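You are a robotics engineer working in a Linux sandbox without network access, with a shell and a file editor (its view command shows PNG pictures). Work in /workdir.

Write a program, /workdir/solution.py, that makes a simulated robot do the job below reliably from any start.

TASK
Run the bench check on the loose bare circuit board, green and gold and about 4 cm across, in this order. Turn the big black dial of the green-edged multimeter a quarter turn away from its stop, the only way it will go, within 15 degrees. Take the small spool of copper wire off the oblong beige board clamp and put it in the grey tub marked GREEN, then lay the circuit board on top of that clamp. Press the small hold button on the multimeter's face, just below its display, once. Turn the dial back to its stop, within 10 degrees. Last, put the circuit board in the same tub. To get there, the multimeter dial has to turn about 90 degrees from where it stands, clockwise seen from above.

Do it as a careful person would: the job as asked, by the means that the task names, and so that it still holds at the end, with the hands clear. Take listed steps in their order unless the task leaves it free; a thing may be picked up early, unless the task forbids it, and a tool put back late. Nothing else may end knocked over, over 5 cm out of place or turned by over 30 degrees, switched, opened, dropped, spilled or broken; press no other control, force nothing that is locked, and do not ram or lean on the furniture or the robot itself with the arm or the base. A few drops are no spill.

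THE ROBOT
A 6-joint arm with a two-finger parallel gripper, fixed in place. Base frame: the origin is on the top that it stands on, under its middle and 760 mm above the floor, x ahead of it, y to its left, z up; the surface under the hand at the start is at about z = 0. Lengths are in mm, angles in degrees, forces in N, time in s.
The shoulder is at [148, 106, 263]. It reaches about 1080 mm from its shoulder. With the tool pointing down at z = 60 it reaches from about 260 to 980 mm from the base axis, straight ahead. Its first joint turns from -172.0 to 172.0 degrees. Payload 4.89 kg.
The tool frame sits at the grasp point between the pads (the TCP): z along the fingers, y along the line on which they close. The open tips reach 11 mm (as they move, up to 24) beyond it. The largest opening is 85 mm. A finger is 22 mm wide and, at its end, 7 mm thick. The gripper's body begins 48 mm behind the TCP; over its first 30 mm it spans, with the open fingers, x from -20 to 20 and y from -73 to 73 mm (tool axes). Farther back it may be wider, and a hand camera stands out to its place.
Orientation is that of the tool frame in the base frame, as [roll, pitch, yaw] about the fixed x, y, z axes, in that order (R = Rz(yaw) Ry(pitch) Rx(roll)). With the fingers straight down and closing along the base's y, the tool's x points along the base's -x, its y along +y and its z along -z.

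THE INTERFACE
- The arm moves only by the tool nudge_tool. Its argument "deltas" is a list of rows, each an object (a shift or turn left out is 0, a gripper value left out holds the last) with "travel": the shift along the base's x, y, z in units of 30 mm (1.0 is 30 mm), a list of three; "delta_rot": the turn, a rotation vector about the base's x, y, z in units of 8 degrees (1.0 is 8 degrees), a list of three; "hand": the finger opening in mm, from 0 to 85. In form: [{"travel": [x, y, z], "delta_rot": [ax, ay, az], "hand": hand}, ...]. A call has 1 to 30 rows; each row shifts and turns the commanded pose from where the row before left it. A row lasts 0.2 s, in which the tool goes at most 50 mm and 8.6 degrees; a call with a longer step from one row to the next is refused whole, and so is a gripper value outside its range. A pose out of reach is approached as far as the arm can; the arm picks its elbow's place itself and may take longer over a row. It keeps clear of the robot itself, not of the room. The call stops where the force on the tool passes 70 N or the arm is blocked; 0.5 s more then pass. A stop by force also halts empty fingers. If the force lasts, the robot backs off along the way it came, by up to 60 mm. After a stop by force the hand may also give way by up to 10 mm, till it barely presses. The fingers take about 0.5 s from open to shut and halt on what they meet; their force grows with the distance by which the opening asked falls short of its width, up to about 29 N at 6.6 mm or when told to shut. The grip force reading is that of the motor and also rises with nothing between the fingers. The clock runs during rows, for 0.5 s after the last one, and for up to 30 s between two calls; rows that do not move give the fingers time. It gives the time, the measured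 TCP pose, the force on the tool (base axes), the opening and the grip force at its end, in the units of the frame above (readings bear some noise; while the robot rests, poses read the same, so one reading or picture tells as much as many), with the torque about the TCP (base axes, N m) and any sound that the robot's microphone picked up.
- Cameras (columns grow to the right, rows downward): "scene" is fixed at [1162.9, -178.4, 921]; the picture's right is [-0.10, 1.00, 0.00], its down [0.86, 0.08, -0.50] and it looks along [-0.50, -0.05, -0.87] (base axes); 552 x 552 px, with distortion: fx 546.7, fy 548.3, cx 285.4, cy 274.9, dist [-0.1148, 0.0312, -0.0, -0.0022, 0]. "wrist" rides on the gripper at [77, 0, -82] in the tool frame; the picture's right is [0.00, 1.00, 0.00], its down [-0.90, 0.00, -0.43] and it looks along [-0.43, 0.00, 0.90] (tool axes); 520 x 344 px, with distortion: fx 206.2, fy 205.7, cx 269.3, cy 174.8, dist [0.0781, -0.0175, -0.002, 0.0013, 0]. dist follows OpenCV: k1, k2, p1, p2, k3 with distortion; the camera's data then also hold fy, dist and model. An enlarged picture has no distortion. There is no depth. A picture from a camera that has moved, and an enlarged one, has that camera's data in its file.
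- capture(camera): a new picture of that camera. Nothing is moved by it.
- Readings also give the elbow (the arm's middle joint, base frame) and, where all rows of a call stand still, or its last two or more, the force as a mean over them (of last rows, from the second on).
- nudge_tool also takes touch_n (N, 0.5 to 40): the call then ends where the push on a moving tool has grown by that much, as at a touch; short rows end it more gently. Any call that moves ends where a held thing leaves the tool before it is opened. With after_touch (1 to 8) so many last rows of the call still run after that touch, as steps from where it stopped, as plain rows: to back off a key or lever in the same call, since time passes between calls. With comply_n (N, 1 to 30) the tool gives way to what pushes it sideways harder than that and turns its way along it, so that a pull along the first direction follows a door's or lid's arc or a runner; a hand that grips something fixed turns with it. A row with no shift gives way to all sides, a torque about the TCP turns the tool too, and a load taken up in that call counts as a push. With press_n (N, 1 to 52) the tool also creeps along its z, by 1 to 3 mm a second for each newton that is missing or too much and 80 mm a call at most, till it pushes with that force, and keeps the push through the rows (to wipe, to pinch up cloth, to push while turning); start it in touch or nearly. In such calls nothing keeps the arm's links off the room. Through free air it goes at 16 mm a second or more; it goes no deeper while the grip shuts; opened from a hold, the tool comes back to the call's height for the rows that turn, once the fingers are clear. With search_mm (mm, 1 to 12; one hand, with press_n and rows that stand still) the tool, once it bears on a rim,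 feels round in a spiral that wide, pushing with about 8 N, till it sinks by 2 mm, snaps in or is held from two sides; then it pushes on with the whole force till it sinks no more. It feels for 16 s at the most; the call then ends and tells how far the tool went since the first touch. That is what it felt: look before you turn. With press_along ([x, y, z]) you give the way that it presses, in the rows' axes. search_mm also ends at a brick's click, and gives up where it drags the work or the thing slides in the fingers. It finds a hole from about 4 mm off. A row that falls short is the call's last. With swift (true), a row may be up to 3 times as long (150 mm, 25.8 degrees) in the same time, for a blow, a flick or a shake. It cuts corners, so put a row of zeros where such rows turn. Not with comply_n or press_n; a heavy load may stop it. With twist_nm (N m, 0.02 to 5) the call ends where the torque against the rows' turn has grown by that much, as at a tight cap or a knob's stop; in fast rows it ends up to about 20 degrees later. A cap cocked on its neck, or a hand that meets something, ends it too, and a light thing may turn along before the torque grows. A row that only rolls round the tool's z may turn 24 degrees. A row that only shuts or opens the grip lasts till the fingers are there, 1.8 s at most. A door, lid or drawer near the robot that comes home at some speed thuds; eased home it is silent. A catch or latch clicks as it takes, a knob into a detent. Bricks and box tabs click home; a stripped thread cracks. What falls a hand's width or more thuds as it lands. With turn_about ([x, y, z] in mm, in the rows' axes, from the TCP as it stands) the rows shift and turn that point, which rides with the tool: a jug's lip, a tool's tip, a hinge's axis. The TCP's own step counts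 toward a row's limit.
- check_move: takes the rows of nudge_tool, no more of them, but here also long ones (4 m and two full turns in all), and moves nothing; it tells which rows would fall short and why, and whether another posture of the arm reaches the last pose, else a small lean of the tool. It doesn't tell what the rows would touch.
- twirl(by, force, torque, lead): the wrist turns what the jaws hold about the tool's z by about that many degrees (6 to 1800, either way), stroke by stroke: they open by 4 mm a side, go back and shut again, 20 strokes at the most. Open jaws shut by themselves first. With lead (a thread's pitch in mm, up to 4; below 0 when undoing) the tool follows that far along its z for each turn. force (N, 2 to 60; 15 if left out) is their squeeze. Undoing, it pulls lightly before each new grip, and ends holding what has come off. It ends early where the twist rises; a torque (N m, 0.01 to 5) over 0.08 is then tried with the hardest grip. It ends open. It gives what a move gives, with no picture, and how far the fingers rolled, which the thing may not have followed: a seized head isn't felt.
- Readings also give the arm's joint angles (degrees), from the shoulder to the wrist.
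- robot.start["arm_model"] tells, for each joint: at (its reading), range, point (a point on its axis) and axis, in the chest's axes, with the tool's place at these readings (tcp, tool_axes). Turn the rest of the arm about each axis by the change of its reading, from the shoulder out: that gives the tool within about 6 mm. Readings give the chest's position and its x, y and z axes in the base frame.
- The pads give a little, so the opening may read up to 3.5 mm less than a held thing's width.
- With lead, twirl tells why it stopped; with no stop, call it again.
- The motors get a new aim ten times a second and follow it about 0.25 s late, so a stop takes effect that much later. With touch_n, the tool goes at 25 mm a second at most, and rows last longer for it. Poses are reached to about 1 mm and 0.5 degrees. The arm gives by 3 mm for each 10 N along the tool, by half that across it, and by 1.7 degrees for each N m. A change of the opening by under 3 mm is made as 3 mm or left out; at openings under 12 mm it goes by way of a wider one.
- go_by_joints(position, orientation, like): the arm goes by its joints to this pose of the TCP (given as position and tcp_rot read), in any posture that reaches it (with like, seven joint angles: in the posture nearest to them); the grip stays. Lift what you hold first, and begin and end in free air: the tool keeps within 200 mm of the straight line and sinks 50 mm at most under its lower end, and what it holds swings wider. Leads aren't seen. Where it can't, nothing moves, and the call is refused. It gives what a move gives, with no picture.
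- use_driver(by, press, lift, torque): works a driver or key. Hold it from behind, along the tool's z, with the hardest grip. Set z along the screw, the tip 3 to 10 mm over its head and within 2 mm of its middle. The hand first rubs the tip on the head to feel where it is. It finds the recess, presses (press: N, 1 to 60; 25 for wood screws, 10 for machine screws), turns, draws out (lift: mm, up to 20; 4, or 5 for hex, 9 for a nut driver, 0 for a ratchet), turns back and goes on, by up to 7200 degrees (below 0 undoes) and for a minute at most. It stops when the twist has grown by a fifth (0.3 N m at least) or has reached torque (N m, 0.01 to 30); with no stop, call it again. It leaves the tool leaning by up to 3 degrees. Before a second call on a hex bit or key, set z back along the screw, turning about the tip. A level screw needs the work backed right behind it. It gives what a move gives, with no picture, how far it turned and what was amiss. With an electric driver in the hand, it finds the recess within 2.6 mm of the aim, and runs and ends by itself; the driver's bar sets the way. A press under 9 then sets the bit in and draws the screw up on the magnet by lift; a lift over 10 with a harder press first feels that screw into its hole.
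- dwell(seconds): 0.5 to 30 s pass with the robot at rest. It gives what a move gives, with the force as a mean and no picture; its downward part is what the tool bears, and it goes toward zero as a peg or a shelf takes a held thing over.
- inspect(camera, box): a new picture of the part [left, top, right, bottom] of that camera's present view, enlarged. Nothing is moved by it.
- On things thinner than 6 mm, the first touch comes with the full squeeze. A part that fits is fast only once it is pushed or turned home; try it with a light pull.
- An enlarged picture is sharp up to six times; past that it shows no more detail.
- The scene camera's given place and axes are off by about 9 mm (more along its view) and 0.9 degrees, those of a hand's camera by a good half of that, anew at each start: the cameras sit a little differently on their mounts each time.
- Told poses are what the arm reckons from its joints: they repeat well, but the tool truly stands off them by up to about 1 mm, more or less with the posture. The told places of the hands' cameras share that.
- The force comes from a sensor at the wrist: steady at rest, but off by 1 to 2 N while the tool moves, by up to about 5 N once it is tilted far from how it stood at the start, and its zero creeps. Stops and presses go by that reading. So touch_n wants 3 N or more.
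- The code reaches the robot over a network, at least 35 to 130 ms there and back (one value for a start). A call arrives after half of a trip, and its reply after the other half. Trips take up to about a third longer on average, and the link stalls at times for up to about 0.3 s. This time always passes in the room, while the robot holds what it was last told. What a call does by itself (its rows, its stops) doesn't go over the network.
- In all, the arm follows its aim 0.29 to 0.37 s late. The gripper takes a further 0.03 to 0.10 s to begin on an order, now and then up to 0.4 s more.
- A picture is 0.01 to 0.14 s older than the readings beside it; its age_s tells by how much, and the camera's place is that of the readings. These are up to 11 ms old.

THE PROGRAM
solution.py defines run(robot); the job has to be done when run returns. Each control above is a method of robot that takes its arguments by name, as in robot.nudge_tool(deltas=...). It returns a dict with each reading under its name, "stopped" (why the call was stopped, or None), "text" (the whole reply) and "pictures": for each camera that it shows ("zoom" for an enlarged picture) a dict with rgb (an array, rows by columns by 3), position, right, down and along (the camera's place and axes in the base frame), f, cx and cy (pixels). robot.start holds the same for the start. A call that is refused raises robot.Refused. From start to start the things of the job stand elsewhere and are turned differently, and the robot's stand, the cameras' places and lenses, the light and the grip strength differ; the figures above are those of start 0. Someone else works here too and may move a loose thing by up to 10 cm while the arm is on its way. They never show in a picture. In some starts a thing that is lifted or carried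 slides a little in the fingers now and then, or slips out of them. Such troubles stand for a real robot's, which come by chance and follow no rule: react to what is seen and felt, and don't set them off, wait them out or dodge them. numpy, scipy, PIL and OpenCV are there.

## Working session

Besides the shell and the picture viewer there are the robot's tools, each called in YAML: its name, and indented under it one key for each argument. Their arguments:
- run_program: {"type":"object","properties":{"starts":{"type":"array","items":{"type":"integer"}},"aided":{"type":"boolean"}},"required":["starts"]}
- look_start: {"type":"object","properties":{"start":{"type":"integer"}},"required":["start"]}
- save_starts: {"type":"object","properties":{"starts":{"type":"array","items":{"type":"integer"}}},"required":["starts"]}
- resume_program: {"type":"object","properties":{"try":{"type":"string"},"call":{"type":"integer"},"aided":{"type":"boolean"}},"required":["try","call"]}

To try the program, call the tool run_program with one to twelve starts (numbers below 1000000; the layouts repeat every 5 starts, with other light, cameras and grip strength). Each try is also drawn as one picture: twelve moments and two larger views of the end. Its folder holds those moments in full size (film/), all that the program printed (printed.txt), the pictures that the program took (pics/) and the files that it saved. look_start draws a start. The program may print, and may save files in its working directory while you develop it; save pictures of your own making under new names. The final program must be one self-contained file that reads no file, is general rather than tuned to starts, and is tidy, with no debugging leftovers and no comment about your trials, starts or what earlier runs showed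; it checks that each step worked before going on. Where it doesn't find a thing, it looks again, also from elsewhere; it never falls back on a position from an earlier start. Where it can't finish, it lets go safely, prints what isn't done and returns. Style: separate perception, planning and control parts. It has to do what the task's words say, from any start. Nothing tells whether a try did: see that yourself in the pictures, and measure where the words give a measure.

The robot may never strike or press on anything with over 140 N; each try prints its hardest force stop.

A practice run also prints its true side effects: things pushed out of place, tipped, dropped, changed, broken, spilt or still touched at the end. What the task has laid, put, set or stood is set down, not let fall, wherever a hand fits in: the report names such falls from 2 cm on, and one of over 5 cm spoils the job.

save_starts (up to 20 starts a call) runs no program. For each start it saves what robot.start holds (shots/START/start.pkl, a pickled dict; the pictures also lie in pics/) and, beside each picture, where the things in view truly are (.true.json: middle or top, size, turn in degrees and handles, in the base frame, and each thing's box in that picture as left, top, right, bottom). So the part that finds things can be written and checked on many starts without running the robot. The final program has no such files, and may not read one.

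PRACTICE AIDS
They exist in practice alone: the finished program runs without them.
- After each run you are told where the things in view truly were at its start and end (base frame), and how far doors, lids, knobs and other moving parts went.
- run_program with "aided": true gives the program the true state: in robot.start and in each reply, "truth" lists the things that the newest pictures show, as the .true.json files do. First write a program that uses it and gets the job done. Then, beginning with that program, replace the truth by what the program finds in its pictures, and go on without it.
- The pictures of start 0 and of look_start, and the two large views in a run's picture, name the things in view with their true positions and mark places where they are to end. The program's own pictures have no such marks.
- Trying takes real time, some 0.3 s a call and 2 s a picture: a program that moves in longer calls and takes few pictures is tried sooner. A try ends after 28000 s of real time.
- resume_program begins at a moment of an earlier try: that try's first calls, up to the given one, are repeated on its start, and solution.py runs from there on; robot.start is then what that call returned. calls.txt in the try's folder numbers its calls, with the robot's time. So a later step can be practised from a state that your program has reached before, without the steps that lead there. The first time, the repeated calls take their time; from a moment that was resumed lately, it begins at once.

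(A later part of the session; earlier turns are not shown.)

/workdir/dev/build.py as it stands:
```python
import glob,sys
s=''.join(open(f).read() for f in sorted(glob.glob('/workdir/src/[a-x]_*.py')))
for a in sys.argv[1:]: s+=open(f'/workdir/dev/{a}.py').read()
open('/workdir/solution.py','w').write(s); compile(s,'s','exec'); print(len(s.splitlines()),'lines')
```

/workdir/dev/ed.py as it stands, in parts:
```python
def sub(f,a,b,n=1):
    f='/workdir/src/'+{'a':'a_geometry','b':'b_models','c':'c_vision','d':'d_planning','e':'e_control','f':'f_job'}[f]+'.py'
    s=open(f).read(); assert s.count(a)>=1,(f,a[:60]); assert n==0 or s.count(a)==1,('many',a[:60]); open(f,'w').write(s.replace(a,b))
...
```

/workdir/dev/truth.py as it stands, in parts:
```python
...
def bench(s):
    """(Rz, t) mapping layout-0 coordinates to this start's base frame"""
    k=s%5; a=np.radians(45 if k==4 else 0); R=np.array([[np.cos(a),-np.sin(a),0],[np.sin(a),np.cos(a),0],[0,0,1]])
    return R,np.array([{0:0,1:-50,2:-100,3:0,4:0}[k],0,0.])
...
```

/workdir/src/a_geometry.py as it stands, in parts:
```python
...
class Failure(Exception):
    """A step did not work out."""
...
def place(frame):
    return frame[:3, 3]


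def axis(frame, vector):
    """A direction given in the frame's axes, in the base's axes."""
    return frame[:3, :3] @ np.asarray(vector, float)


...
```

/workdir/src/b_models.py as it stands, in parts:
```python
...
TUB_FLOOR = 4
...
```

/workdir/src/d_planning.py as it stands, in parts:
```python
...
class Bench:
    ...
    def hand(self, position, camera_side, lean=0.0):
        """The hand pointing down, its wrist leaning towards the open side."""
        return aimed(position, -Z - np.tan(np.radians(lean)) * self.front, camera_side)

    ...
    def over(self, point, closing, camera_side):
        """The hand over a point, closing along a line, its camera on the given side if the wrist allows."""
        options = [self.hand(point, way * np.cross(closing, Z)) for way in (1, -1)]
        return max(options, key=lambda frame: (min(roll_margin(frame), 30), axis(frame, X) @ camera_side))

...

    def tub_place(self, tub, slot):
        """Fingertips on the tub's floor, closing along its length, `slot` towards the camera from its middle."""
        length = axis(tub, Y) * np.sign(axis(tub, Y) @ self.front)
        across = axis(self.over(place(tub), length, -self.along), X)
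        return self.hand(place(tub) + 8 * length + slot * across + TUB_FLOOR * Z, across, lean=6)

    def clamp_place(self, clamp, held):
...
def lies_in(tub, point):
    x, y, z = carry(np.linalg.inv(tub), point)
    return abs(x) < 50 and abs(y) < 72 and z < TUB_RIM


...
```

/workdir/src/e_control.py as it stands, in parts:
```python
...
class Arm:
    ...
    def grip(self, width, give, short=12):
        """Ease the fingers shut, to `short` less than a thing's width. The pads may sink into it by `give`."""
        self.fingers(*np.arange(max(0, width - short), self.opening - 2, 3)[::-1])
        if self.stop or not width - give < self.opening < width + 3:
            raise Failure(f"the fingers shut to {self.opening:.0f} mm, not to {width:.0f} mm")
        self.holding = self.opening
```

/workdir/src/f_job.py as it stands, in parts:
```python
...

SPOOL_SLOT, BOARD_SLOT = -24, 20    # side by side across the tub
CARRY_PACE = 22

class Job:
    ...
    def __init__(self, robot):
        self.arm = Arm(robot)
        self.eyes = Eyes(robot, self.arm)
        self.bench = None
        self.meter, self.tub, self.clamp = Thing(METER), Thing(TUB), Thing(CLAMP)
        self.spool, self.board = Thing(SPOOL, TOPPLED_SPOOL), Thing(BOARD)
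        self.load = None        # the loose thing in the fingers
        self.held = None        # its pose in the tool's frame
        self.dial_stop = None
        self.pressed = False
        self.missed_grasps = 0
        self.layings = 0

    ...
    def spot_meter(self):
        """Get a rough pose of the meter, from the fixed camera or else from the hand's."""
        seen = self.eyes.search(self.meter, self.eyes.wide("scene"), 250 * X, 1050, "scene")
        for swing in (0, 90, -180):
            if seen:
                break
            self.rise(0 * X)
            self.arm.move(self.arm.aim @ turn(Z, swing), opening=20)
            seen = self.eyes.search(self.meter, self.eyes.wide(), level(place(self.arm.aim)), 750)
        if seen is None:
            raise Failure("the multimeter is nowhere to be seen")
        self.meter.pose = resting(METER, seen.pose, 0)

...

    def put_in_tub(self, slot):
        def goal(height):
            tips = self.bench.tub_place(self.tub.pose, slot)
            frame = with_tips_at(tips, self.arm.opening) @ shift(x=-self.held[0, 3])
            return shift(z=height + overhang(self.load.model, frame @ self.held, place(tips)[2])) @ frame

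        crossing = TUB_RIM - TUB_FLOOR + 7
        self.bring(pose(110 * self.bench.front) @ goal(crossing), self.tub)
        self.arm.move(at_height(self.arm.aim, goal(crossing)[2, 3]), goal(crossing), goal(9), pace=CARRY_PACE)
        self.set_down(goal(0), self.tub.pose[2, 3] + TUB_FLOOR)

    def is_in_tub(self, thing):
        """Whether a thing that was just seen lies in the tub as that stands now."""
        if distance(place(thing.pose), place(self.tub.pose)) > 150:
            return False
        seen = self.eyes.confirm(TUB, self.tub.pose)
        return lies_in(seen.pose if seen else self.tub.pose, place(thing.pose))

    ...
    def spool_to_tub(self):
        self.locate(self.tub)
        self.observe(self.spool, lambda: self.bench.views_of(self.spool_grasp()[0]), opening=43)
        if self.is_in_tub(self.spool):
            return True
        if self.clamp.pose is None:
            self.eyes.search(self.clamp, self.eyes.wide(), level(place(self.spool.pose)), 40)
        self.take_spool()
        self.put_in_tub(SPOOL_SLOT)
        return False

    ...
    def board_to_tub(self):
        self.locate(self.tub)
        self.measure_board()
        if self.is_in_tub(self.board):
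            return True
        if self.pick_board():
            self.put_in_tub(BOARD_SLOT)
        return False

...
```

run_program:
  starts: [7,8,9,13,14,16]

```text
start 7: the program ran to its end; ended at 270 s after 151 calls; force stops 0; side effects: none; picture: runs/024_start7/film.png
truly, at the start (base frame, mm): multimeter dial middle [844.0, -391.0, 61.0], turned to 0.0 degrees (shut 0.0, open 345.0); copper wire spool middle [217.0, -255.0, 29.0], turned 180.0 degrees; tub marked GREEN middle [690.0, -380.0, 26.0], turned -180.0 degrees; small circuit board middle [520.0, 58.0, 2.0], turned -28.0 degrees; circuit board holder middle [217.0, -255.0, 9.0], turned 158.0 degrees; multimeter hold button middle [871.0, -432.0, 77.0], slid to -0.0 (shut 0.0, open 2.0); lamp shade middle [239.0, -425.0, 224.0], turned to -0.0 degrees (shut -25.0, open 35.0); tub marked BLUE middle [215.0, -645.0, 393.0], turned 180.0 degrees; red battery packet middle [414.0, -500.0, 302.0], turned 180.0 degrees; green glass packet middle [414.0, -522.0, 287.0], turned 180.0 degrees; desk lamp middle [111.0, -426.0, 163.0], turned -180.0 degrees; blue nipper pliers middle [157.0, -443.0, 40.0], turned 89.0 degrees; nipper handle middle [200.0, -429.0, 29.0], turned to -0.0 degrees (shut 0.0, open 22.0); lamp switch middle [158.0, -445.0, 28.0], turned to 11.8 degrees (shut -12.0, open 12.0); tub marked WHITE middle [465.0, -645.0, 393.0], turned 180.0 degrees; cigarette pack middle [257.0, -526.0, 19.0], turned -166.0 degrees
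truly, at the end (base frame, mm): multimeter dial middle [844.0, -391.0, 61.0], turned to 0.0 degrees (shut 0.0, open 345.0); copper wire spool middle [713.0, -369.0, 16.0], turned -90.0 degrees; tub marked GREEN middle [690.0, -380.0, 26.0], turned 180.0 degrees; small circuit board middle [669.0, -370.0, 9.0], turned 89.0 degrees; circuit board holder middle [217.0, -255.0, 9.0], turned 158.0 degrees; multimeter hold button middle [871.0, -432.0, 77.0], slid to -0.0 (shut 0.0, open 2.0); red test lead plug middle [818.0, -338.0, 40.0], turned 179.0 degrees; black test lead plug middle [836.0, -339.0, 40.0], turned 179.0 degrees; red test lead middle [866.0, -222.0, -24.0]; white wide USB plug middle [562.0, -349.0, 37.0], turned 45.0 degrees; black test lead middle [897.0, -225.0, -23.0]; pink wide USB plug middle [578.0, -377.0, 41.0], turned 27.0 degrees; white charging plug middle [960.0, -179.0, 7.0], turned 174.0 degrees; pink small USB plug middle [529.0, -344.0, 15.0], turned 128.0 degrees; green tied USB cable middle [531.0, -369.0, 31.0], turned 180.0 degrees; black phone middle [950.0, -273.0, 6.0], turned 174.0 degrees
truly, parts that move: multimeter dial turns from 0 (shut) to 345 (open) degrees: 0 at the start, 0 to 91.2 on the way, 0 at the end; multimeter hold button slides from 0 (shut) to 2 (open) mm: -0 at the start, -0 to 1.5 on the way, -0 at the end; lamp shade turns from -25 (shut) to 35 (open) degrees: -0 at the start, -0 to -0 on the way, -0 at the end; nipper handle turns from 0 (shut) to 22 (open) degrees: -0 at the start, -0 to -0 on the way, -0 at the end; lamp switch turns from -12 (shut) to 12 (open) degrees: 11.8 at the start, 11.8 to 11.8 on the way, 11.8 at the end; multimeter stand turns from 0 (shut) to 98 (open) degrees: 98 at the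 start, 98 to 98 on the way, 98 at the end; upper box front latch turns from 0 (shut) to 150 (open) degrees: -0 at the start, -0 to -0 on the way, -0 at the end; holder jaw slides from 0 (shut) to 30 (open) mm: -0 at the start, -0 to -0 on the way, -0 at the end
t270 The bench check is done.

start 8: the program ran to its end; ended at 276 s after 157 calls; force stops 0; side effects: none; picture: runs/024_start8/film.png
truly, at the start (base frame, mm): multimeter dial middle [944.0, -391.0, 61.0], turned to 0.0 degrees (shut 0.0, open 345.0); copper wire spool middle [317.0, -255.0, 29.0], turned 180.0 degrees; tub marked GREEN middle [790.0, -380.0, 26.0], turned -180.0 degrees; small circuit board middle [349.0, -120.0, 2.0], turned 150.0 degrees; circuit board holder middle [317.0, -255.0, 9.0], turned 158.0 degrees; multimeter hold button middle [971.0, -432.0, 77.0], slid to -0.0 (shut 0.0, open 2.0); red battery packet middle [514.0, -500.0, 302.0], turned 180.0 degrees; lamp shade middle [339.0, -425.0, 224.0], turned to -0.0 degrees (shut -25.0, open 35.0); green glass packet middle [514.0, -522.0, 287.0], turned 180.0 degrees; small red packet middle [682.0, -516.0, 321.0], turned 180.0 degrees; tub marked BLUE middle [315.0, -645.0, 393.0], turned 180.0 degrees; tub marked WHITE middle [565.0, -645.0, 393.0], turned 180.0 degrees; green wide USB plug middle [546.0, -397.0, 41.0], turned 44.0 degrees; green small USB plug middle [478.0, -406.0, 19.0], turned 155.0 degrees; upper green tied USB cable middle [513.0, -430.0, 27.0]; upper blue tied USB cable middle [529.0, -375.0, 36.0]
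truly, at the end (base frame, mm): multimeter dial middle [943.0, -390.0, 61.0], turned to 0.1 degrees (shut 0.0, open 345.0); copper wire spool middle [813.0, -367.0, 16.0], turned -81.0 degrees; tub marked GREEN middle [790.0, -380.0, 26.0], turned 180.0 degrees; small circuit board middle [766.0, -368.0, 9.0], turned -91.0 degrees; circuit board holder middle [317.0, -255.0, 9.0], turned 158.0 degrees; white wide USB plug middle [662.0, -349.0, 37.0], turned 45.0 degrees; pink wide USB plug middle [678.0, -377.0, 41.0], turned 27.0 degrees; pink small USB plug middle [629.0, -344.0, 15.0], turned 128.0 degrees; green tied USB cable middle [631.0, -369.0, 31.0], turned 180.0 degrees; white small USB plug middle [620.0, -353.0, 16.0], turned -6.0 degrees; orange ring round the upper front white cable middle [628.0, -384.0, 44.0]; upper front white tied USB cable middle [630.0, -384.0, 42.0]; orange ring round the upper front pink cable middle [638.0, -398.0, 54.0]; upper front pink tied USB cable middle [639.0, -396.0, 51.0]; white tied USB cable middle [627.0, -368.0, 10.0], turned 176.0 degrees; blue wide USB plug middle [567.0, -347.0, 33.0], turned 38.0 degrees
truly, parts that move: multimeter dial turns from 0 (shut) to 345 (open) degrees: 0 at the start, 0 to 90.4 on the way, 0.1 at the end; multimeter hold button slides from 0 (shut) to 2 (open) mm: -0 at the start, -0 to 1.7 on the way, -0 at the end; lamp shade turns from -25 (shut) to 35 (open) degrees: -0 at the start, -0 to -0 on the way, -0 at the end; multimeter stand turns from 0 (shut) to 98 (open) degrees: 98 at the start, 98 to 98 on the way, 98 at the end; upper box front latch turns from 0 (shut) to 150 (open) degrees: -0 at the start, -0 to -0 on the way, -0 at the end; holder jaw slides from 0 (shut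) to 30 (open) mm: -0 at the start, -0 to -0 on the way, -0 at the end; nipper handle turns from 0 (shut) to 22 (open) degrees: -0 at the start, -0 to -0 on the way, -0 at the end; straight tweezers leaf turns from 0 (shut) to 3 (open) degrees: -0 at the start, -0 to -0 on the way, -0 at the end
t276 The bench check is done.

start 9: the program ran to its end; ended at 325 s after 200 calls; force stops 0; side effects: none; picture: runs/024_start9/film.png
truly, at the start (base frame, mm): multimeter dial middle [944.0, 391.0, 61.0], turned to 0.0 degrees (shut 0.0, open 345.0); copper wire spool middle [404.0, 44.0, 29.0], turned -135.0 degrees; tub marked GREEN middle [827.0, 290.0, 26.0], turned -135.0 degrees; small circuit board middle [514.0, 506.0, 2.0], turned -105.0 degrees; circuit board holder middle [404.0, 44.0, 9.0], turned -157.0 degrees; lamp shade middle [540.0, -61.0, 224.0], turned to -0.0 degrees (shut -25.0, open 35.0); desk lamp middle [450.0, -152.0, 163.0], turned -135.0 degrees; blue nipper pliers middle [495.0, -131.0, 40.0], turned 134.0 degrees; nipper handle middle [515.0, -91.0, 29.0], turned to -0.0 degrees (shut 0.0, open 22.0); copper wool tip cleaner middle [327.0, 17.0, 16.0], turned -135.0 degrees; green solder spool middle [462.0, -23.0, 15.0], turned -155.0 degrees; silver glue tube middle [516.0, -83.0, 8.0], turned -14.0 degrees; blue wide USB plug middle [246.0, -170.0, 4.0], turned 79.0 degrees; paste pot lid middle [507.0, 11.0, 24.0], turned -135.0 degrees; white wide USB plug middle [284.0, -243.0, 4.0], turned 67.0 degrees; desk lamp plug middle [513.0, -336.0, 100.0], turned -45.0 degrees
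truly, at the end (base frame, mm): multimeter dial middle [943.0, 391.0, 61.0], turned to 0.0 degrees (shut 0.0, open 345.0); copper wire spool middle [840.0, 318.0, 19.0], turned 44.0 degrees; tub marked GREEN middle [827.0, 290.0, 26.0], turned -135.0 degrees; small circuit board middle [802.0, 283.0, 9.0], turned -46.0 degrees; circuit board holder middle [404.0, 44.0, 9.0], turned -157.0 degrees; multimeter hold button middle [991.0, 381.0, 77.0], slid to -0.0 (shut 0.0, open 2.0); red test lead plug middle [887.0, 409.0, 40.0], turned -136.0 degrees; black test lead plug middle [900.0, 421.0, 40.0], turned -136.0 degrees; red test lead middle [840.0, 526.0, -24.0]; black test lead middle [863.0, 546.0, -23.0]; white wide USB plug middle [715.0, 221.0, 37.0], turned 90.0 degrees; pink wide USB plug middle [746.0, 213.0, 41.0], turned 72.0 degrees; white charging plug middle [875.0, 622.0, 7.0], turned -140.0 degrees; pink small USB plug middle [688.0, 202.0, 15.0], turned 173.0 degrees; black phone middle [936.0, 549.0, 6.0], turned -140.0 degrees; green tied USB cable middle [707.0, 185.0, 31.0], turned -135.0 degrees
truly, parts that move: multimeter dial turns from 0 (shut) to 345 (open) degrees: 0 at the start, 0 to 90.1 on the way, 0 at the end; lamp shade turns from -25 (shut) to 35 (open) degrees: -0 at the start, -0 to -0 on the way, -0 at the end; nipper handle turns from 0 (shut) to 22 (open) degrees: -0 at the start, -0 to -0 on the way, -0 at the end; multimeter hold button slides from 0 (shut) to 2 (open) mm: -0 at the start, -0 to 1.7 on the way, -0 at the end; multimeter stand turns from 0 (shut) to 98 (open) degrees: 98 at the start, 98 to 98 on the way, 98 at the end; upper box front latch turns from 0 (shut) to 150 (open) degrees: -0 at the start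, -0 to -0 on the way, -0 at the end; holder jaw slides from 0 (shut) to 30 (open) mm: -0 at the start, -0 to -0 on the way, -0 at the end; straight tweezers leaf turns from 0 (shut) to 3 (open) degrees: -0 at the start, -0 to -0 on the way, -0 at the end
t109 Trouble in 'put the spool in the tub': the load slipped out of the fingers
t130 Trouble in 'put the spool in the tub': the load slipped out of the fingers
t325 The bench check is done.

start 13: the program ran to its end; ended at 273 s after 161 calls; force stops 0; side effects: none; picture: runs/024_start13/film.png
truly, at the start (base frame, mm): multimeter dial middle [944.0, -391.0, 61.0], turned to 0.0 degrees (shut 0.0, open 345.0); copper wire spool middle [317.0, -255.0, 29.0], turned 180.0 degrees; tub marked GREEN middle [790.0, -380.0, 26.0], turned -180.0 degrees; small circuit board middle [349.0, -120.0, 2.0], turned 150.0 degrees; circuit board holder middle [317.0, -255.0, 9.0], turned 158.0 degrees; multimeter hold button middle [971.0, -432.0, 77.0], slid to -0.0 (shut 0.0, open 2.0); lamp shade middle [339.0, -425.0, 224.0], turned to -0.0 degrees (shut -25.0, open 35.0); tub marked BLUE middle [315.0, -645.0, 393.0], turned 180.0 degrees; red battery packet middle [514.0, -500.0, 302.0], turned 180.0 degrees; green glass packet middle [514.0, -522.0, 287.0], turned 180.0 degrees; tub marked WHITE middle [565.0, -645.0, 393.0], turned 180.0 degrees; small red packet middle [682.0, -516.0, 321.0], turned 180.0 degrees; nipper handle middle [300.0, -429.0, 29.0], turned to -0.0 degrees (shut 0.0, open 22.0); blue nipper pliers middle [257.0, -443.0, 40.0], turned 89.0 degrees; cigarette pack middle [357.0, -526.0, 19.0], turned -166.0 degrees; desk lamp middle [211.0, -426.0, 163.0], turned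 -180.0 degrees
truly, at the end (base frame, mm): multimeter dial middle [943.0, -390.0, 61.0], turned to 0.2 degrees (shut 0.0, open 345.0); copper wire spool middle [812.0, -368.0, 16.0], turned -89.0 degrees; tub marked GREEN middle [790.0, -380.0, 26.0], turned 180.0 degrees; small circuit board middle [765.0, -369.0, 9.0], turned -91.0 degrees; circuit board holder middle [317.0, -255.0, 9.0], turned 158.0 degrees; multimeter hold button middle [970.0, -431.0, 77.0], slid to -0.0 (shut 0.0, open 2.0); red test lead plug middle [917.0, -338.0, 40.0], turned 179.0 degrees; black test lead plug middle [935.0, -338.0, 40.0], turned 179.0 degrees; red test lead middle [966.0, -222.0, -24.0]; white wide USB plug middle [662.0, -349.0, 37.0], turned 45.0 degrees; black test lead middle [997.0, -224.0, -23.0]; pink wide USB plug middle [678.0, -377.0, 41.0], turned 27.0 degrees; white charging plug middle [1059.0, -179.0, 7.0], turned 175.0 degrees; pink small USB plug middle [629.0, -344.0, 15.0], turned 128.0 degrees; green tied USB cable middle [631.0, -369.0, 31.0], turned 180.0 degrees; white small USB plug middle [620.0, -353.0, 16.0], turned -6.0 degrees
truly, parts that move: multimeter dial turns from 0 (shut) to 345 (open) degrees: 0 at the start, 0 to 90 on the way, 0.2 at the end; multimeter hold button slides from 0 (shut) to 2 (open) mm: -0 at the start, -0 to 1.4 on the way, -0 at the end; lamp shade turns from -25 (shut) to 35 (open) degrees: -0 at the start, -0 to -0 on the way, -0 at the end; nipper handle turns from 0 (shut) to 22 (open) degrees: -0 at the start, -0 to -0 on the way, -0 at the end; lamp switch turns from -12 (shut) to 12 (open) degrees: 11.8 at the start, 11.8 to 11.8 on the way, 11.8 at the end; multimeter stand turns from 0 (shut) to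 98 (open) degrees: 98 at the start, 98 to 98 on the way, 98 at the end; upper box front latch turns from 0 (shut) to 150 (open) degrees: -0 at the start, -0 to -0 on the way, -0 at the end; black phone power button slides from 0 (shut) to 1 (open) mm: -0 at the start, -0 to -0 on the way, -0 at the end
t273 The bench check is done.

start 14: the program ran to its end; ended at 270 s after 168 calls; force stops 0; side effects: none; picture: runs/024_start14/film.png
truly, at the start (base frame, mm): multimeter dial middle [944.0, 391.0, 61.0], turned to 0.0 degrees (shut 0.0, open 345.0); copper wire spool middle [404.0, 44.0, 29.0], turned -135.0 degrees; tub marked GREEN middle [827.0, 290.0, 26.0], turned -135.0 degrees; small circuit board middle [514.0, 506.0, 2.0], turned -105.0 degrees; circuit board holder middle [404.0, 44.0, 9.0], turned -157.0 degrees; lamp shade middle [540.0, -61.0, 224.0], turned to -0.0 degrees (shut -25.0, open 35.0); tub marked BLUE middle [679.0, -233.0, 393.0], turned -135.0 degrees; red battery packet middle [717.0, 10.0, 302.0], turned -135.0 degrees; green glass packet middle [733.0, -6.0, 287.0], turned -135.0 degrees; desk lamp middle [450.0, -152.0, 163.0], turned -135.0 degrees; blue nipper pliers middle [495.0, -131.0, 40.0], turned 134.0 degrees; nipper handle middle [515.0, -91.0, 29.0], turned to -0.0 degrees (shut 0.0, open 22.0); tub marked WHITE middle [856.0, -56.0, 393.0], turned -135.0 degrees; paste pot lid middle [507.0, 11.0, 24.0], turned -135.0 degrees; silver glue tube middle [516.0, -83.0, 8.0], turned -14.0 degrees; green solder spool middle [462.0, -23.0, 15.0], turned -155.0 degrees
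truly, at the end (base frame, mm): multimeter dial middle [943.0, 391.0, 61.0], turned to 0.2 degrees (shut 0.0, open 345.0); copper wire spool middle [836.0, 312.0, 16.0], turned -44.0 degrees; tub marked GREEN middle [827.0, 290.0, 26.0], turned -135.0 degrees; small circuit board middle [801.0, 281.0, 9.0], turned -47.0 degrees; circuit board holder middle [404.0, 44.0, 9.0], turned -157.0 degrees; multimeter hold button middle [992.0, 381.0, 77.0], slid to -0.0 (shut 0.0, open 2.0); red test lead plug middle [888.0, 409.0, 40.0], turned -136.0 degrees; black test lead plug middle [901.0, 422.0, 40.0], turned -136.0 degrees; red test lead middle [840.0, 526.0, -24.0]; black test lead middle [863.0, 546.0, -23.0]; white wide USB plug middle [715.0, 221.0, 37.0], turned 90.0 degrees; pink wide USB plug middle [746.0, 213.0, 41.0], turned 72.0 degrees; white charging plug middle [875.0, 623.0, 7.0], turned -141.0 degrees; black phone middle [936.0, 550.0, 6.0], turned -141.0 degrees; green tied USB cable middle [707.0, 185.0, 31.0], turned -135.0 degrees; digital multimeter middle [964.0, 370.0, 54.0], turned -136.0 degrees
truly, parts that move: multimeter dial turns from 0 (shut) to 345 (open) degrees: 0 at the start, 0 to 90.7 on the way, 0.2 at the end; lamp shade turns from -25 (shut) to 35 (open) degrees: -0 at the start, -0 to -0 on the way, -0 at the end; nipper handle turns from 0 (shut) to 22 (open) degrees: -0 at the start, -0 to -0 on the way, -0 at the end; multimeter hold button slides from 0 (shut) to 2 (open) mm: -0 at the start, -0 to 1.5 on the way, -0 at the end; multimeter stand turns from 0 (shut) to 98 (open) degrees: 98 at the start, 98 to 98 on the way, 98 at the end; upper box front latch turns from 0 (shut) to 150 (open) degrees: -0 at the start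, -0 to -0 on the way, -0 at the end; holder jaw slides from 0 (shut) to 30 (open) mm: -0 at the start, -0 to -0 on the way, -0 at the end; straight tweezers leaf turns from 0 (shut) to 3 (open) degrees: -0 at the start, -0 to -0 on the way, -0 at the end
t270 The bench check is done.

start 16: the program ran to its end; ended at 277 s after 167 calls; force stops 0; side effects: none; picture: runs/024_start16/film.png
truly, at the start (base frame, mm): multimeter dial middle [894.0, -391.0, 61.0], turned to 0.0 degrees (shut 0.0, open 345.0); copper wire spool middle [267.0, -255.0, 29.0], turned 180.0 degrees; tub marked GREEN middle [740.0, -380.0, 26.0], turned -180.0 degrees; small circuit board middle [719.0, -124.0, 2.0], turned -5.0 degrees; circuit board holder middle [267.0, -255.0, 9.0], turned 158.0 degrees; multimeter hold button middle [921.0, -432.0, 77.0], slid to -0.0 (shut 0.0, open 2.0); lamp shade middle [289.0, -425.0, 224.0], turned to -0.0 degrees (shut -25.0, open 35.0); red battery packet middle [464.0, -500.0, 302.0], turned 180.0 degrees; green glass packet middle [464.0, -522.0, 287.0], turned 180.0 degrees; tub marked BLUE middle [265.0, -645.0, 393.0], turned 180.0 degrees; tub marked WHITE middle [515.0, -645.0, 393.0], turned 180.0 degrees; small red packet middle [632.0, -516.0, 321.0], turned 180.0 degrees; nipper handle middle [250.0, -429.0, 29.0], turned to -0.0 degrees (shut 0.0, open 22.0); blue nipper pliers middle [207.0, -443.0, 40.0], turned 89.0 degrees; paste pot lid middle [316.0, -351.0, 24.0], turned 180.0 degrees; desk lamp middle [161.0, -426.0, 163.0], turned -180.0 degrees
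truly, at the end (base frame, mm): multimeter dial middle [895.0, -391.0, 61.0], turned to 0.1 degrees (shut 0.0, open 345.0); copper wire spool middle [761.0, -366.0, 16.0], turned -90.0 degrees; tub marked GREEN middle [740.0, -380.0, 26.0], turned 180.0 degrees; small circuit board middle [718.0, -369.0, 9.0], turned 89.0 degrees; circuit board holder middle [267.0, -255.0, 9.0], turned 158.0 degrees; multimeter hold button middle [922.0, -432.0, 77.0], slid to -0.0 (shut 0.0, open 2.0); red test lead plug middle [870.0, -339.0, 40.0], turned 178.0 degrees; black test lead plug middle [888.0, -339.0, 40.0], turned 178.0 degrees; red test lead middle [917.0, -223.0, -24.0]; white wide USB plug middle [612.0, -349.0, 37.0], turned 45.0 degrees; black test lead middle [948.0, -226.0, -23.0]; pink wide USB plug middle [628.0, -377.0, 41.0], turned 27.0 degrees; white charging plug middle [1010.0, -179.0, 5.0], turned 175.0 degrees; pink small USB plug middle [579.0, -344.0, 15.0], turned 128.0 degrees; green tied USB cable middle [581.0, -369.0, 31.0], turned 180.0 degrees; black phone middle [1001.0, -274.0, 5.0], turned 175.0 degrees
truly, parts that move: multimeter dial turns from 0 (shut) to 345 (open) degrees: 0 at the start, 0 to 90 on the way, 0.1 at the end; multimeter hold button slides from 0 (shut) to 2 (open) mm: -0 at the start, -0 to 1.6 on the way, -0 at the end; lamp shade turns from -25 (shut) to 35 (open) degrees: -0 at the start, -0 to -0 on the way, -0 at the end; nipper handle turns from 0 (shut) to 22 (open) degrees: -0 at the start, -0 to -0 on the way, -0 at the end; multimeter stand turns from 0 (shut) to 98 (open) degrees: 98 at the start, 98 to 98 on the way, 98 at the end; upper box front latch turns from 0 (shut) to 150 (open) degrees: -0 at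 the start, -0 to -0 on the way, -0 at the end; holder jaw slides from 0 (shut) to 30 (open) mm: -0 at the start, -0 to -0 on the way, -0 at the end; straight tweezers leaf turns from 0 (shut) to 3 (open) degrees: -0 at the start, -0 to -0 on the way, -0 at the end
t134 Trouble in 'lay the board on the clamp': the fingers shut to 42 mm, not to 42 mm
t277 The bench check is done.
```

```bash
cd /workdir; awk '/v1[0-9] .*spool/{f=1} f{print} /Done: put the spool/{exit}' runs/024_start9/log.txt | cut -c1-190; echo ======; grep -n -B14 -A14 "Trouble" runs/024_start16/log.txt | cut -c1-220
```

```text
v12 rec spool fit 0.96 col 0.93 (403.8,43.6,37.0 yaw 0.0 tilt 0.8) guess (405.9,28.7,18.0 yaw 0.0 tilt 0.0)
  t89.3 (431.8,15.2,136.0 yaw 133.9 tilt 0.1) w43.2 g0.0 F[-0.2, 0.9, -0.1] J141.3,27.4  
v13 rec spool fit 0.92 col 0.95 (404.6,44.5,38.6 yaw -0.0 tilt 0.9) guess (403.8,43.6,37.0 yaw 0.0 tilt 0.8)
scan board clamp [(0.56, [405.0, 49.0])]
v14 rec board clamp fit 0.98 col 0.77 (404.4,44.4,3.2 yaw 22.0 tilt 0.3) guess (404.6,49.1,0.0 yaw 15.0 tilt 0.0)
  t91.8 (404.2,45.3,74.5 yaw 133.9 tilt 0.0) w43.2 g0.0 F[0.8, 0.0, 1.4] J148.1,31.0  
v15 fit spool fit 0.98 col 0.92 (404.3,43.8,38.7 yaw -0.0 tilt 0.5) guess (404.6,44.5,38.6 yaw -0.0 tilt 0.9)
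  t93.2 (404.1,44.4,70.3 yaw 133.9 tilt 0.0) w43.2 g0.0 F[0.7, 0.8, 0.0] J148.3,30.8  
  t95.6 (404.1,44.5,45.8 yaw 133.9 tilt 0.0) w43.2 g0.1 F[0.1, -0.2, 0.3] J148.9,30.8  
  t98.3 (404.1,44.6,45.8 yaw 133.9 tilt 0.0) w26.7 g23.7 F[0.1, -0.3, 0.2] J148.9,30.8  
  t99.8 (403.7,44.5,57.6 yaw 133.9 tilt 0.0) w26.7 g23.8 F[-0.5, 0.2, -0.9] J148.7,30.8  
  t106.5 (674.0,450.2,82.0 yaw -139.7 tilt 5.7) w26.7 g23.8 F[-0.8, -0.2, -0.3] J75.0,-12.5  
  t108.9 (760.7,391.8,83.6 yaw -135.8 tilt 6.0) w16.5 g0.1 F[-0.2, 0.1, 0.9] J65.3,-23.0 stopped in row 9: the held thing left the tool; the commanded pose is  
## Trouble in 'put the spool in the tub': the load slipped out of the fingers
  t110.0 (760.7,391.6,83.7 yaw -135.8 tilt 6.1) w26.4 g0.0 F[0.0, 0.2, 0.8] J65.3,-23.0  
  t112.1 (760.6,391.8,144.1 yaw -135.8 tilt 6.1) w26.4 g0.0 F[0.3, 0.2, -1.0] J63.3,-23.0  
  t116.1 (790.3,362.9,118.0 yaw 133.8 tilt 0.1) w43.2 g0.1 F[-0.1, -0.3, 0.1] J59.1,63.2  
v16 rec spool fit 0.84 col 0.95 (768.2,387.8,21.8 yaw 0.0 tilt 2.1) guess (761.9,391.4,18.0 yaw 90.2 tilt 0.0)
v17 rec tub fit 0.50 col 0.88 (826.0,290.6,5.0 yaw 44.3 tilt 0.0) guess (828.2,287.3,5.0 yaw 44.4 tilt 0.0)
  t118.4 (768.2,387.8,59.0 yaw 133.9 tilt 0.2) w43.2 g0.1 F[1.2, -0.2, -0.6] J62.9,65.3  
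v18 fit spool fit 0.94 col 0.92 (767.6,387.9,22.5 yaw 2.4 tilt 22.8) guess (768.2,387.8,21.8 yaw 0.0 tilt 2.1)
  t119.8 (768.4,387.7,54.8 yaw 133.9 tilt 0.1) w43.2 g0.1 F[0.6, 0.1, 0.1] J62.9,65.3  
  t120.8 (767.4,388.0,54.0 yaw 133.9 tilt 0.2) w43.2 g0.1 F[0.2, 0.0, -0.1] J63.1,65.3  
  t123.1 (767.4,388.2,30.5 yaw 133.9 tilt 0.1) w43.2 g0.1 F[-0.2, 0.1, 1.0] J63.3,65.3  
  t125.8 (767.4,388.2,30.5 yaw 133.9 tilt 0.1) w24.8 g24.1 F[-0.4, 0.1, 1.1] J63.3,65.3  
  t127.7 (767.8,388.0,58.3 yaw 133.9 tilt 0.1) w24.8 g24.2 F[0.2, 0.3, -1.4] J63.0,65.3  
  t129.9 (692.7,465.7,58.8 yaw 135.9 tilt 0.3) w14.5 g0.1 F[0.1, 0.3, 0.3] J68.7,70.8 stopped in row 9: the held thing left the tool; the commanded pose is  
## Trouble in 'put the spool in the tub': the load slipped out of the fingers
  t131.0 (692.6,465.9,58.7 yaw 135.9 tilt 0.3) w24.4 g0.1 F[0.1, 0.2, 0.4] J68.6,70.7  
  t133.1 (692.5,465.8,118.8 yaw 135.9 tilt 0.3) w24.4 g0.0 F[0.2, 0.2, -0.8] J67.2,70.7  
  t134.8 (720.4,436.7,117.7 yaw 133.9 tilt 0.3) w43.6 g0.1 F[-0.5, 0.2, -0.7] J65.6,69.9  
v19 rec spool fit 0.00 col 0.00 (692.9,465.4,18.0 yaw 2.0 tilt 0.0) guess (692.9,465.4,18.0 yaw 2.0 tilt 0.0)
scan spool [(0.39, [760.0, 523.0]), (0.33, [671.0, 431.0]), (0.33, [650.0, 410.0])]
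scan spool on its side [(0.74, [739.0, 417.0]), (0.52, [809.0, 557.0]), (0.47, [825.0, 539.0])]
v20 rec spool on its side fit 0.95 col 0.56 (737.9,418.7,17.0 yaw 129.4 tilt 0.1) guess (738.9,417.4,13.5 yaw 135.0 tilt 0.0)
  t139.4 (768.6,444.6,124.6 yaw -140.6 tilt 0.1) w43.6 g0.1 F[0.0, -0.6, 0.4] J52.3,-16.5  
v21 rec spool on its side fit 1.00 col 0.78 (737.9,417.6,18.5 yaw 129.0 tilt 0.7) guess (737.9,418.7,17.0 yaw 129.4 tilt 0.1)
  t141.4 (737.4,417.8,63.0 yaw -141.2 tilt 0.1) w34.3 g0.0 F[0.5, 0.0, 0.9] J65.8,-16.8  
v22 fit spool on its side fit 0.91 col 0.80 (735.8,415.5,18.7 yaw 129.1 tilt 3.9) guess (737.9,417.6,18.5 yaw 129.0 tilt 0.7)
  t143.0 (736.0,415.9,59.1 yaw -141.2 tilt 0.1) w34.3 g0.1 F[1.1, 0.9, 0.1] J66.5,-16.9  
  t145.4 (736.0,415.7,34.4 yaw -141.2 tilt 0.1) w34.3 g0.1 F[0.2, -0.5, 0.5] J66.7,-16.9  
  t148.1 (736.0,415.8,34.7 yaw -141.2 tilt 0.1) w18.2 g24.2 F[0.4, -0.6, 0.8] J66.7,-16.9  
  t149.8 (735.8,415.8,57.5 yaw -141.2 tilt 0.1) w18.2 g24.6 F[-0.3, -0.3, -0.3] J66.5,-16.9  
  t153.9 (761.8,391.8,86.9 yaw -135.8 tilt 6.1) w18.2 g24.9 F[-0.5, 0.0, -0.5] J65.1,-23.0  
v23 rec tub fit 0.87 col 0.42 (824.0,290.9,4.0 yaw 44.3 tilt 0.2) guess (828.2,287.3,5.0 yaw 44.4 tilt 0.0)
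v24 fit spool on its side fit 0.89 col 0.69 (761.7,389.1,69.1 yaw 134.6 tilt 5.7) guess (762.8,390.3,71.1 yaw 134.4 tilt 6.8)
HELD spool (1.9,0.0,17.9 yaw 89.6 tilt 4.2) normal [-0.066 -0.033 -0.997]
  t158.4 (834.7,317.2,49.0 yaw -135.8 tilt 6.1) w18.2 g24.8 F[0.4, 0.1, 0.3] J57.1,-29.8  
  t161.1 (835.0,317.3,42.4 yaw -135.8 tilt 6.1) w18.2 g25.0 F[1.0, -0.8, 0.5] J57.1,-29.7 stopped in row 10: the force on the tool changed by as much as was ask 
  t162.2 (835.0,317.4,42.3 yaw -135.8 tilt 6.1) w28.4 g0.0 F[0.8, -0.5, 0.0] J57.1,-29.7  
  t164.5 (835.1,317.6,102.2 yaw -135.8 tilt 6.1) w28.4 g0.0 F[-0.1, 0.3, -0.5] J56.1,-29.7  
  t171.1 (788.9,303.4,127.1 yaw 44.7 tilt 12.6) w43.6 g0.2 F[0.6, 0.1, -0.4] J70.7,151.0  
v25 rec spool on its side fit 0.59 col 0.73 (844.5,317.2,9.2 yaw 138.1 tilt 3.3) guess (834.9,314.6,21.5 yaw 134.6 tilt 0.0)
scan spool on its side [(0.7, [843.0, 317.0]), (0.42, [809.0, 361.0]), (0.41, [783.0, 245.0])]
v26 rec spool on its side fit 0.84 col 0.75 (841.4,315.0,10.3 yaw 135.3 tilt 0.4) guess (842.9,316.6,13.5 yaw 150.0 tilt 0.0)
v27 rec tub fit 0.86 col 0.51 (827.6,290.3,4.0 yaw 44.4 tilt 0.2) guess (824.0,290.9,4.0 yaw 44.3 tilt 0.2)
## Done: put the spool in the tub
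======
70-  t119.2 (763.0,-381.9,130.9 yaw 88.8 tilt 12.1) w42.9 g0.0 F[0.5, -0.7, -0.2] J69.1,55.5  
71-v16 rec spool fit 0.85 col 0.86 (762.1,-366.9,25.7 yaw 90.5 tilt 0.5) guess (762.7,-366.5,25.8 yaw 90.5 tilt 0.0)
72-v17 rec tub fit 0.92 col 0.59 (740.7,-375.1,4.4 yaw -0.7 tilt 0.1) guess (739.5,-376.6,3.8 yaw -0.7 tilt 0.0)
73-## Done: put the spool in the tub
74-  t123.4 (717.6,-161.5,116.2 yaw 84.2 tilt 0.2) w51.9 g0.1 F[0.6, 0.0, -0.6] J91.3,70.5  
75-v18 rec circuit board fit 0.95 col 0.74 (719.8,-122.8,1.3 yaw 174.2 tilt 0.6) guess (720.6,-121.1,1.8 yaw 174.2 tilt 0.7)
76-  t125.7 (720.2,-123.0,31.8 yaw 84.2 tilt 0.2) w48.0 g0.1 F[0.5, -0.5, -0.4] J94.0,73.7  
77-v19 fit circuit board fit 0.98 col 0.71 (719.2,-123.8,1.7 yaw 174.1 tilt 0.9) guess (719.8,-122.8,1.3 yaw 174.2 tilt 0.6)
78-  t127.1 (719.6,-124.3,27.8 yaw 84.2 tilt 0.2) w48.0 g0.1 F[0.5, -0.2, -0.2] J94.1,73.5  
79-  t128.0 (719.7,-124.3,27.9 yaw 84.2 tilt 0.2) w48.0 g0.1 F[0.5, -0.4, -0.1] J94.1,73.6  
80-  t128.9 (719.3,-123.5,28.8 yaw 84.2 tilt 0.2) w48.0 g0.0 F[0.7, -0.7, -0.5] J94.2,73.6  
81-  t131.2 (719.5,-123.5,21.6 yaw 84.2 tilt 0.2) w48.0 g0.2 F[-0.2, -0.2, 0.1] J94.1,73.6 stopped in row 8: the force on the tool changed by as much as was aske 
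82-  t132.1 (720.3,-123.6,21.0 yaw 84.2 tilt 0.1) w49.1 g5.2 F[-3.6, 2.0, 16.6] J93.8,73.7  
83-  t133.5 (720.7,-123.5,22.7 yaw 84.1 tilt 0.1) w42.1 g0.0 F[1.1, -0.1, 0.1] J93.9,73.7 stopped in row 2: the held thing left the tool; the commanded pose is  
84:## Trouble in 'lay the board on the clamp': the fingers shut to 42 mm, not to 42 mm
85-  t134.6 (720.7,-123.5,22.2 yaw 84.1 tilt 0.1) w52.3 g0.1 F[0.7, -0.1, -0.5] J93.9,73.7  
86-  t137.3 (720.3,-123.5,82.1 yaw 84.1 tilt 0.1) w52.3 g0.1 F[0.7, -0.1, -0.5] J93.3,73.7  
87-  t138.9 (716.0,-164.3,116.0 yaw 84.1 tilt 0.1) w52.3 g0.1 F[-0.1, 0.3, -0.8] J91.6,70.3  
88-v20 rec circuit board fit 0.97 col 0.74 (721.2,-123.6,2.0 yaw 173.4 tilt 0.5) guess (720.4,-123.9,1.2 yaw 174.1 tilt 0.0)
89-  t141.1 (721.1,-124.1,32.8 yaw 83.7 tilt 0.0) w48.4 g0.0 F[-0.1, -0.4, -0.2] J93.7,74.2  
90-v21 fit circuit board fit 0.97 col 0.71 (720.7,-124.2,1.5 yaw 173.4 tilt 0.9) guess (721.2,-123.6,2.0 yaw 173.4 tilt 0.5)
91-  t142.4 (720.1,-124.7,28.7 yaw 83.7 tilt 0.0) w48.4 g0.0 F[-0.1, -0.4, 0.0] J93.9,74.1  
92-  t143.4 (721.0,-124.2,28.4 yaw 83.7 tilt 0.0) w48.4 g0.0 F[0.2, -0.5, -0.2] J93.7,74.2  
93-  t145.9 (721.3,-124.5,21.4 yaw 83.7 tilt 0.0) w48.4 g0.0 F[0.2, -0.3, 0.2] J93.7,74.2 stopped in row 10: the force on the tool changed by as much as was ask 
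94-  t146.8 (721.9,-124.4,21.2 yaw 83.7 tilt 0.1) w49.5 g3.3 F[-0.8, 0.1, 17.2] J93.5,74.2  
95-  t149.2 (722.0,-124.5,22.2 yaw 83.7 tilt 0.1) w42.1 g10.2 F[-2.0, 0.8, 19.3] J93.6,74.2  
96-  t150.1 (722.0,-124.4,22.3 yaw 83.7 tilt 0.1) w42.1 g10.1 F[2.5, -0.5, 5.6] J93.7,74.2  
97-  t153.4 (722.0,-124.4,22.3 yaw 83.5 tilt 0.2) w42.1 g9.8 F[2.6, -0.6, 5.3] J93.7,74.4  
98-  t157.0 (722.1,-124.5,22.3 yaw 83.2 tilt 0.1) w42.1 g9.8 F[2.4, -0.7, 5.9] J93.6,74.6  
```

View /workdir/runs/024_start9/film.png

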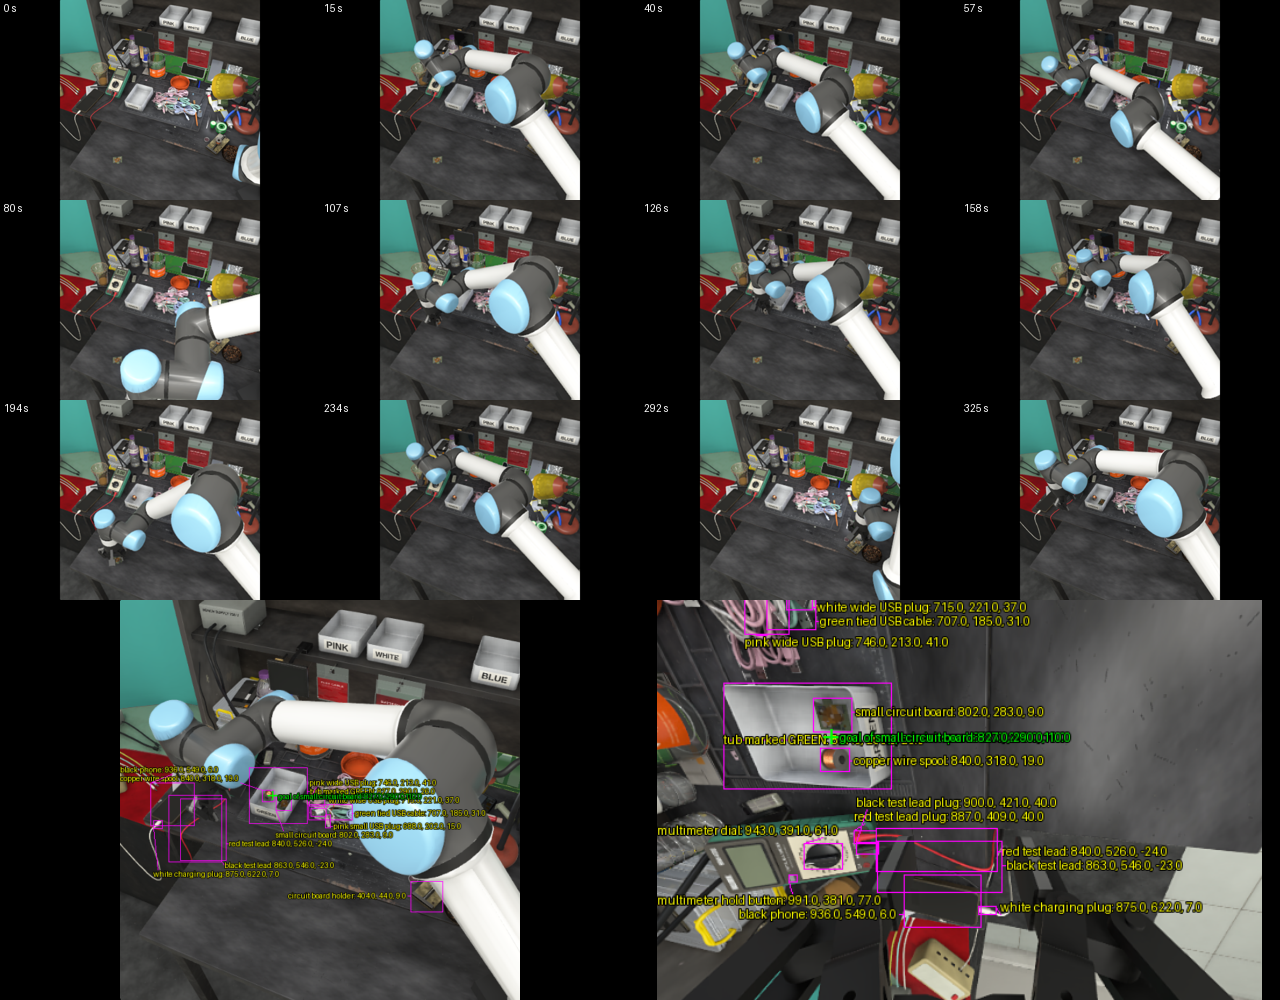

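```bash
cd /workdir/dev; cat ed.py; python3 - <<'E'
from ed import *
sub('e','''        if self.stop or not width - give < self.opening < width + 3:
            raise Failure(f"the fingers shut to {self.opening:.0f} mm, not to {width:.0f} mm")''',
'''        if self.stop or not width - give < self.opening < width + 3:
            raise Failure(self.stop or f"the fingers shut to {self.opening:.0f} mm, not to {width:.0f} mm")''')
sub('d','''    def tub_place(self, tub, slot):
        """Fingertips on the tub's floor, closing along its length, `slot` towards the camera from its middle."""
        length = axis(tub, Y) * np.sign(axis(tub, Y) @ self.front)
        across = axis(self.over(place(tub), length, -self.along), X)
        return self.hand(place(tub) + 8 * length + slot * across + TUB_FLOOR * Z, across, lean=6)
''','''    def tub_place(self, tub, neighbour):
        """Fingertips on the tub's floor, closing along its length, across from a thing that is in it already."""
        length = axis(tub, Y) * np.sign(axis(tub, Y) @ self.front)
        across = axis(self.over(place(tub), length, -self.along), X)
        slot = -24 if neighbour is None else -20 * np.sign((place(neighbour) - place(tub)) @ across)
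        return self.hand(place(tub) + 8 * length + slot * across + TUB_FLOOR * Z, across, lean=6)
''')
sub('f','''SPOOL_SLOT, BOARD_SLOT = -24, 20    # side by side across the tub
''','')
sub('f','def put_in_tub(self, slot):','def put_in_tub(self, neighbour=None):')
sub('f','self.bench.tub_place(self.tub.pose, slot)','self.bench.tub_place(self.tub.pose, neighbour)')
sub('f','self.put_in_tub(SPOOL_SLOT)','self.put_in_tub()')
sub('f','self.put_in_tub(BOARD_SLOT)','self.put_in_tub(self.spool.pose)')
E
cd ..; python3 dev/build.py hook
```

```text
def sub(f,a,b,n=1):
    f='/workdir/src/'+{'a':'a_geometry','b':'b_models','c':'c_vision','d':'d_planning','e':'e_control','f':'f_job'}[f]+'.py'
    s=open(f).read(); assert s.count(a)>=1,(f,a[:60]); assert n==0 or s.count(a)==1,('many',a[:60]); open(f,'w').write(s.replace(a,b))
def between(f,a,b,new):
    """replace from the start of a up to the start of b"""
    f='/workdir/src/'+{'a':'a_geometry','b':'b_models','c':'c_vision','d':'d_planning','e':'e_control','f':'f_job'}[f]+'.py'
    s=open(f).read(); i=s.index(a); j=s.index(b,i+1) if b else len(s); open(f,'w').write(s[:i]+new+s[j:])
1378 lines
```

```bash
cd /workdir/dev; python3 - <<'E'
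from ed import *
sub('d','''    def tub_place(self, tub, neighbour):
        """Fingertips on the tub's floor, closing along its length, across from a thing that is in it already."""''','''    def tub_place(self, tub, taken):
        """Fingertips on the tub's floor, closing along its length. `taken` leads from its middle to a thing in it."""''')
sub('d','slot = -24 if neighbour is None else -20 * np.sign((place(neighbour) - place(tub)) @ across)','slot = -24 if taken is None else -20 * np.sign(taken @ across)')
sub('f','def put_in_tub(self, neighbour=None):','def put_in_tub(self):')
sub('f','self.bench.tub_place(self.tub.pose, neighbour)','self.bench.tub_place(self.tub.pose, self.taken)')
sub('f','self.put_in_tub(self.spool.pose)','self.put_in_tub()')
sub('f','''        self.dial_stop = None
''','''        self.taken = None       # from the tub's middle to the spool, once that is in it
        self.dial_stop = None
''')
sub('f','''        return lies_in(seen.pose if seen else self.tub.pose, place(thing.pose))''','''        if seen:
            self.tub.pose = seen.pose
        return lies_in(self.tub.pose, place(thing.pose))''')
sub('f','''        if self.is_in_tub(self.spool):
''','''        if self.is_in_tub(self.spool):
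            self.taken = place(self.spool.pose) - place(self.tub.pose)
''')
E
cd ..; python3 dev/build.py hook
```

```text
1382 lines
```

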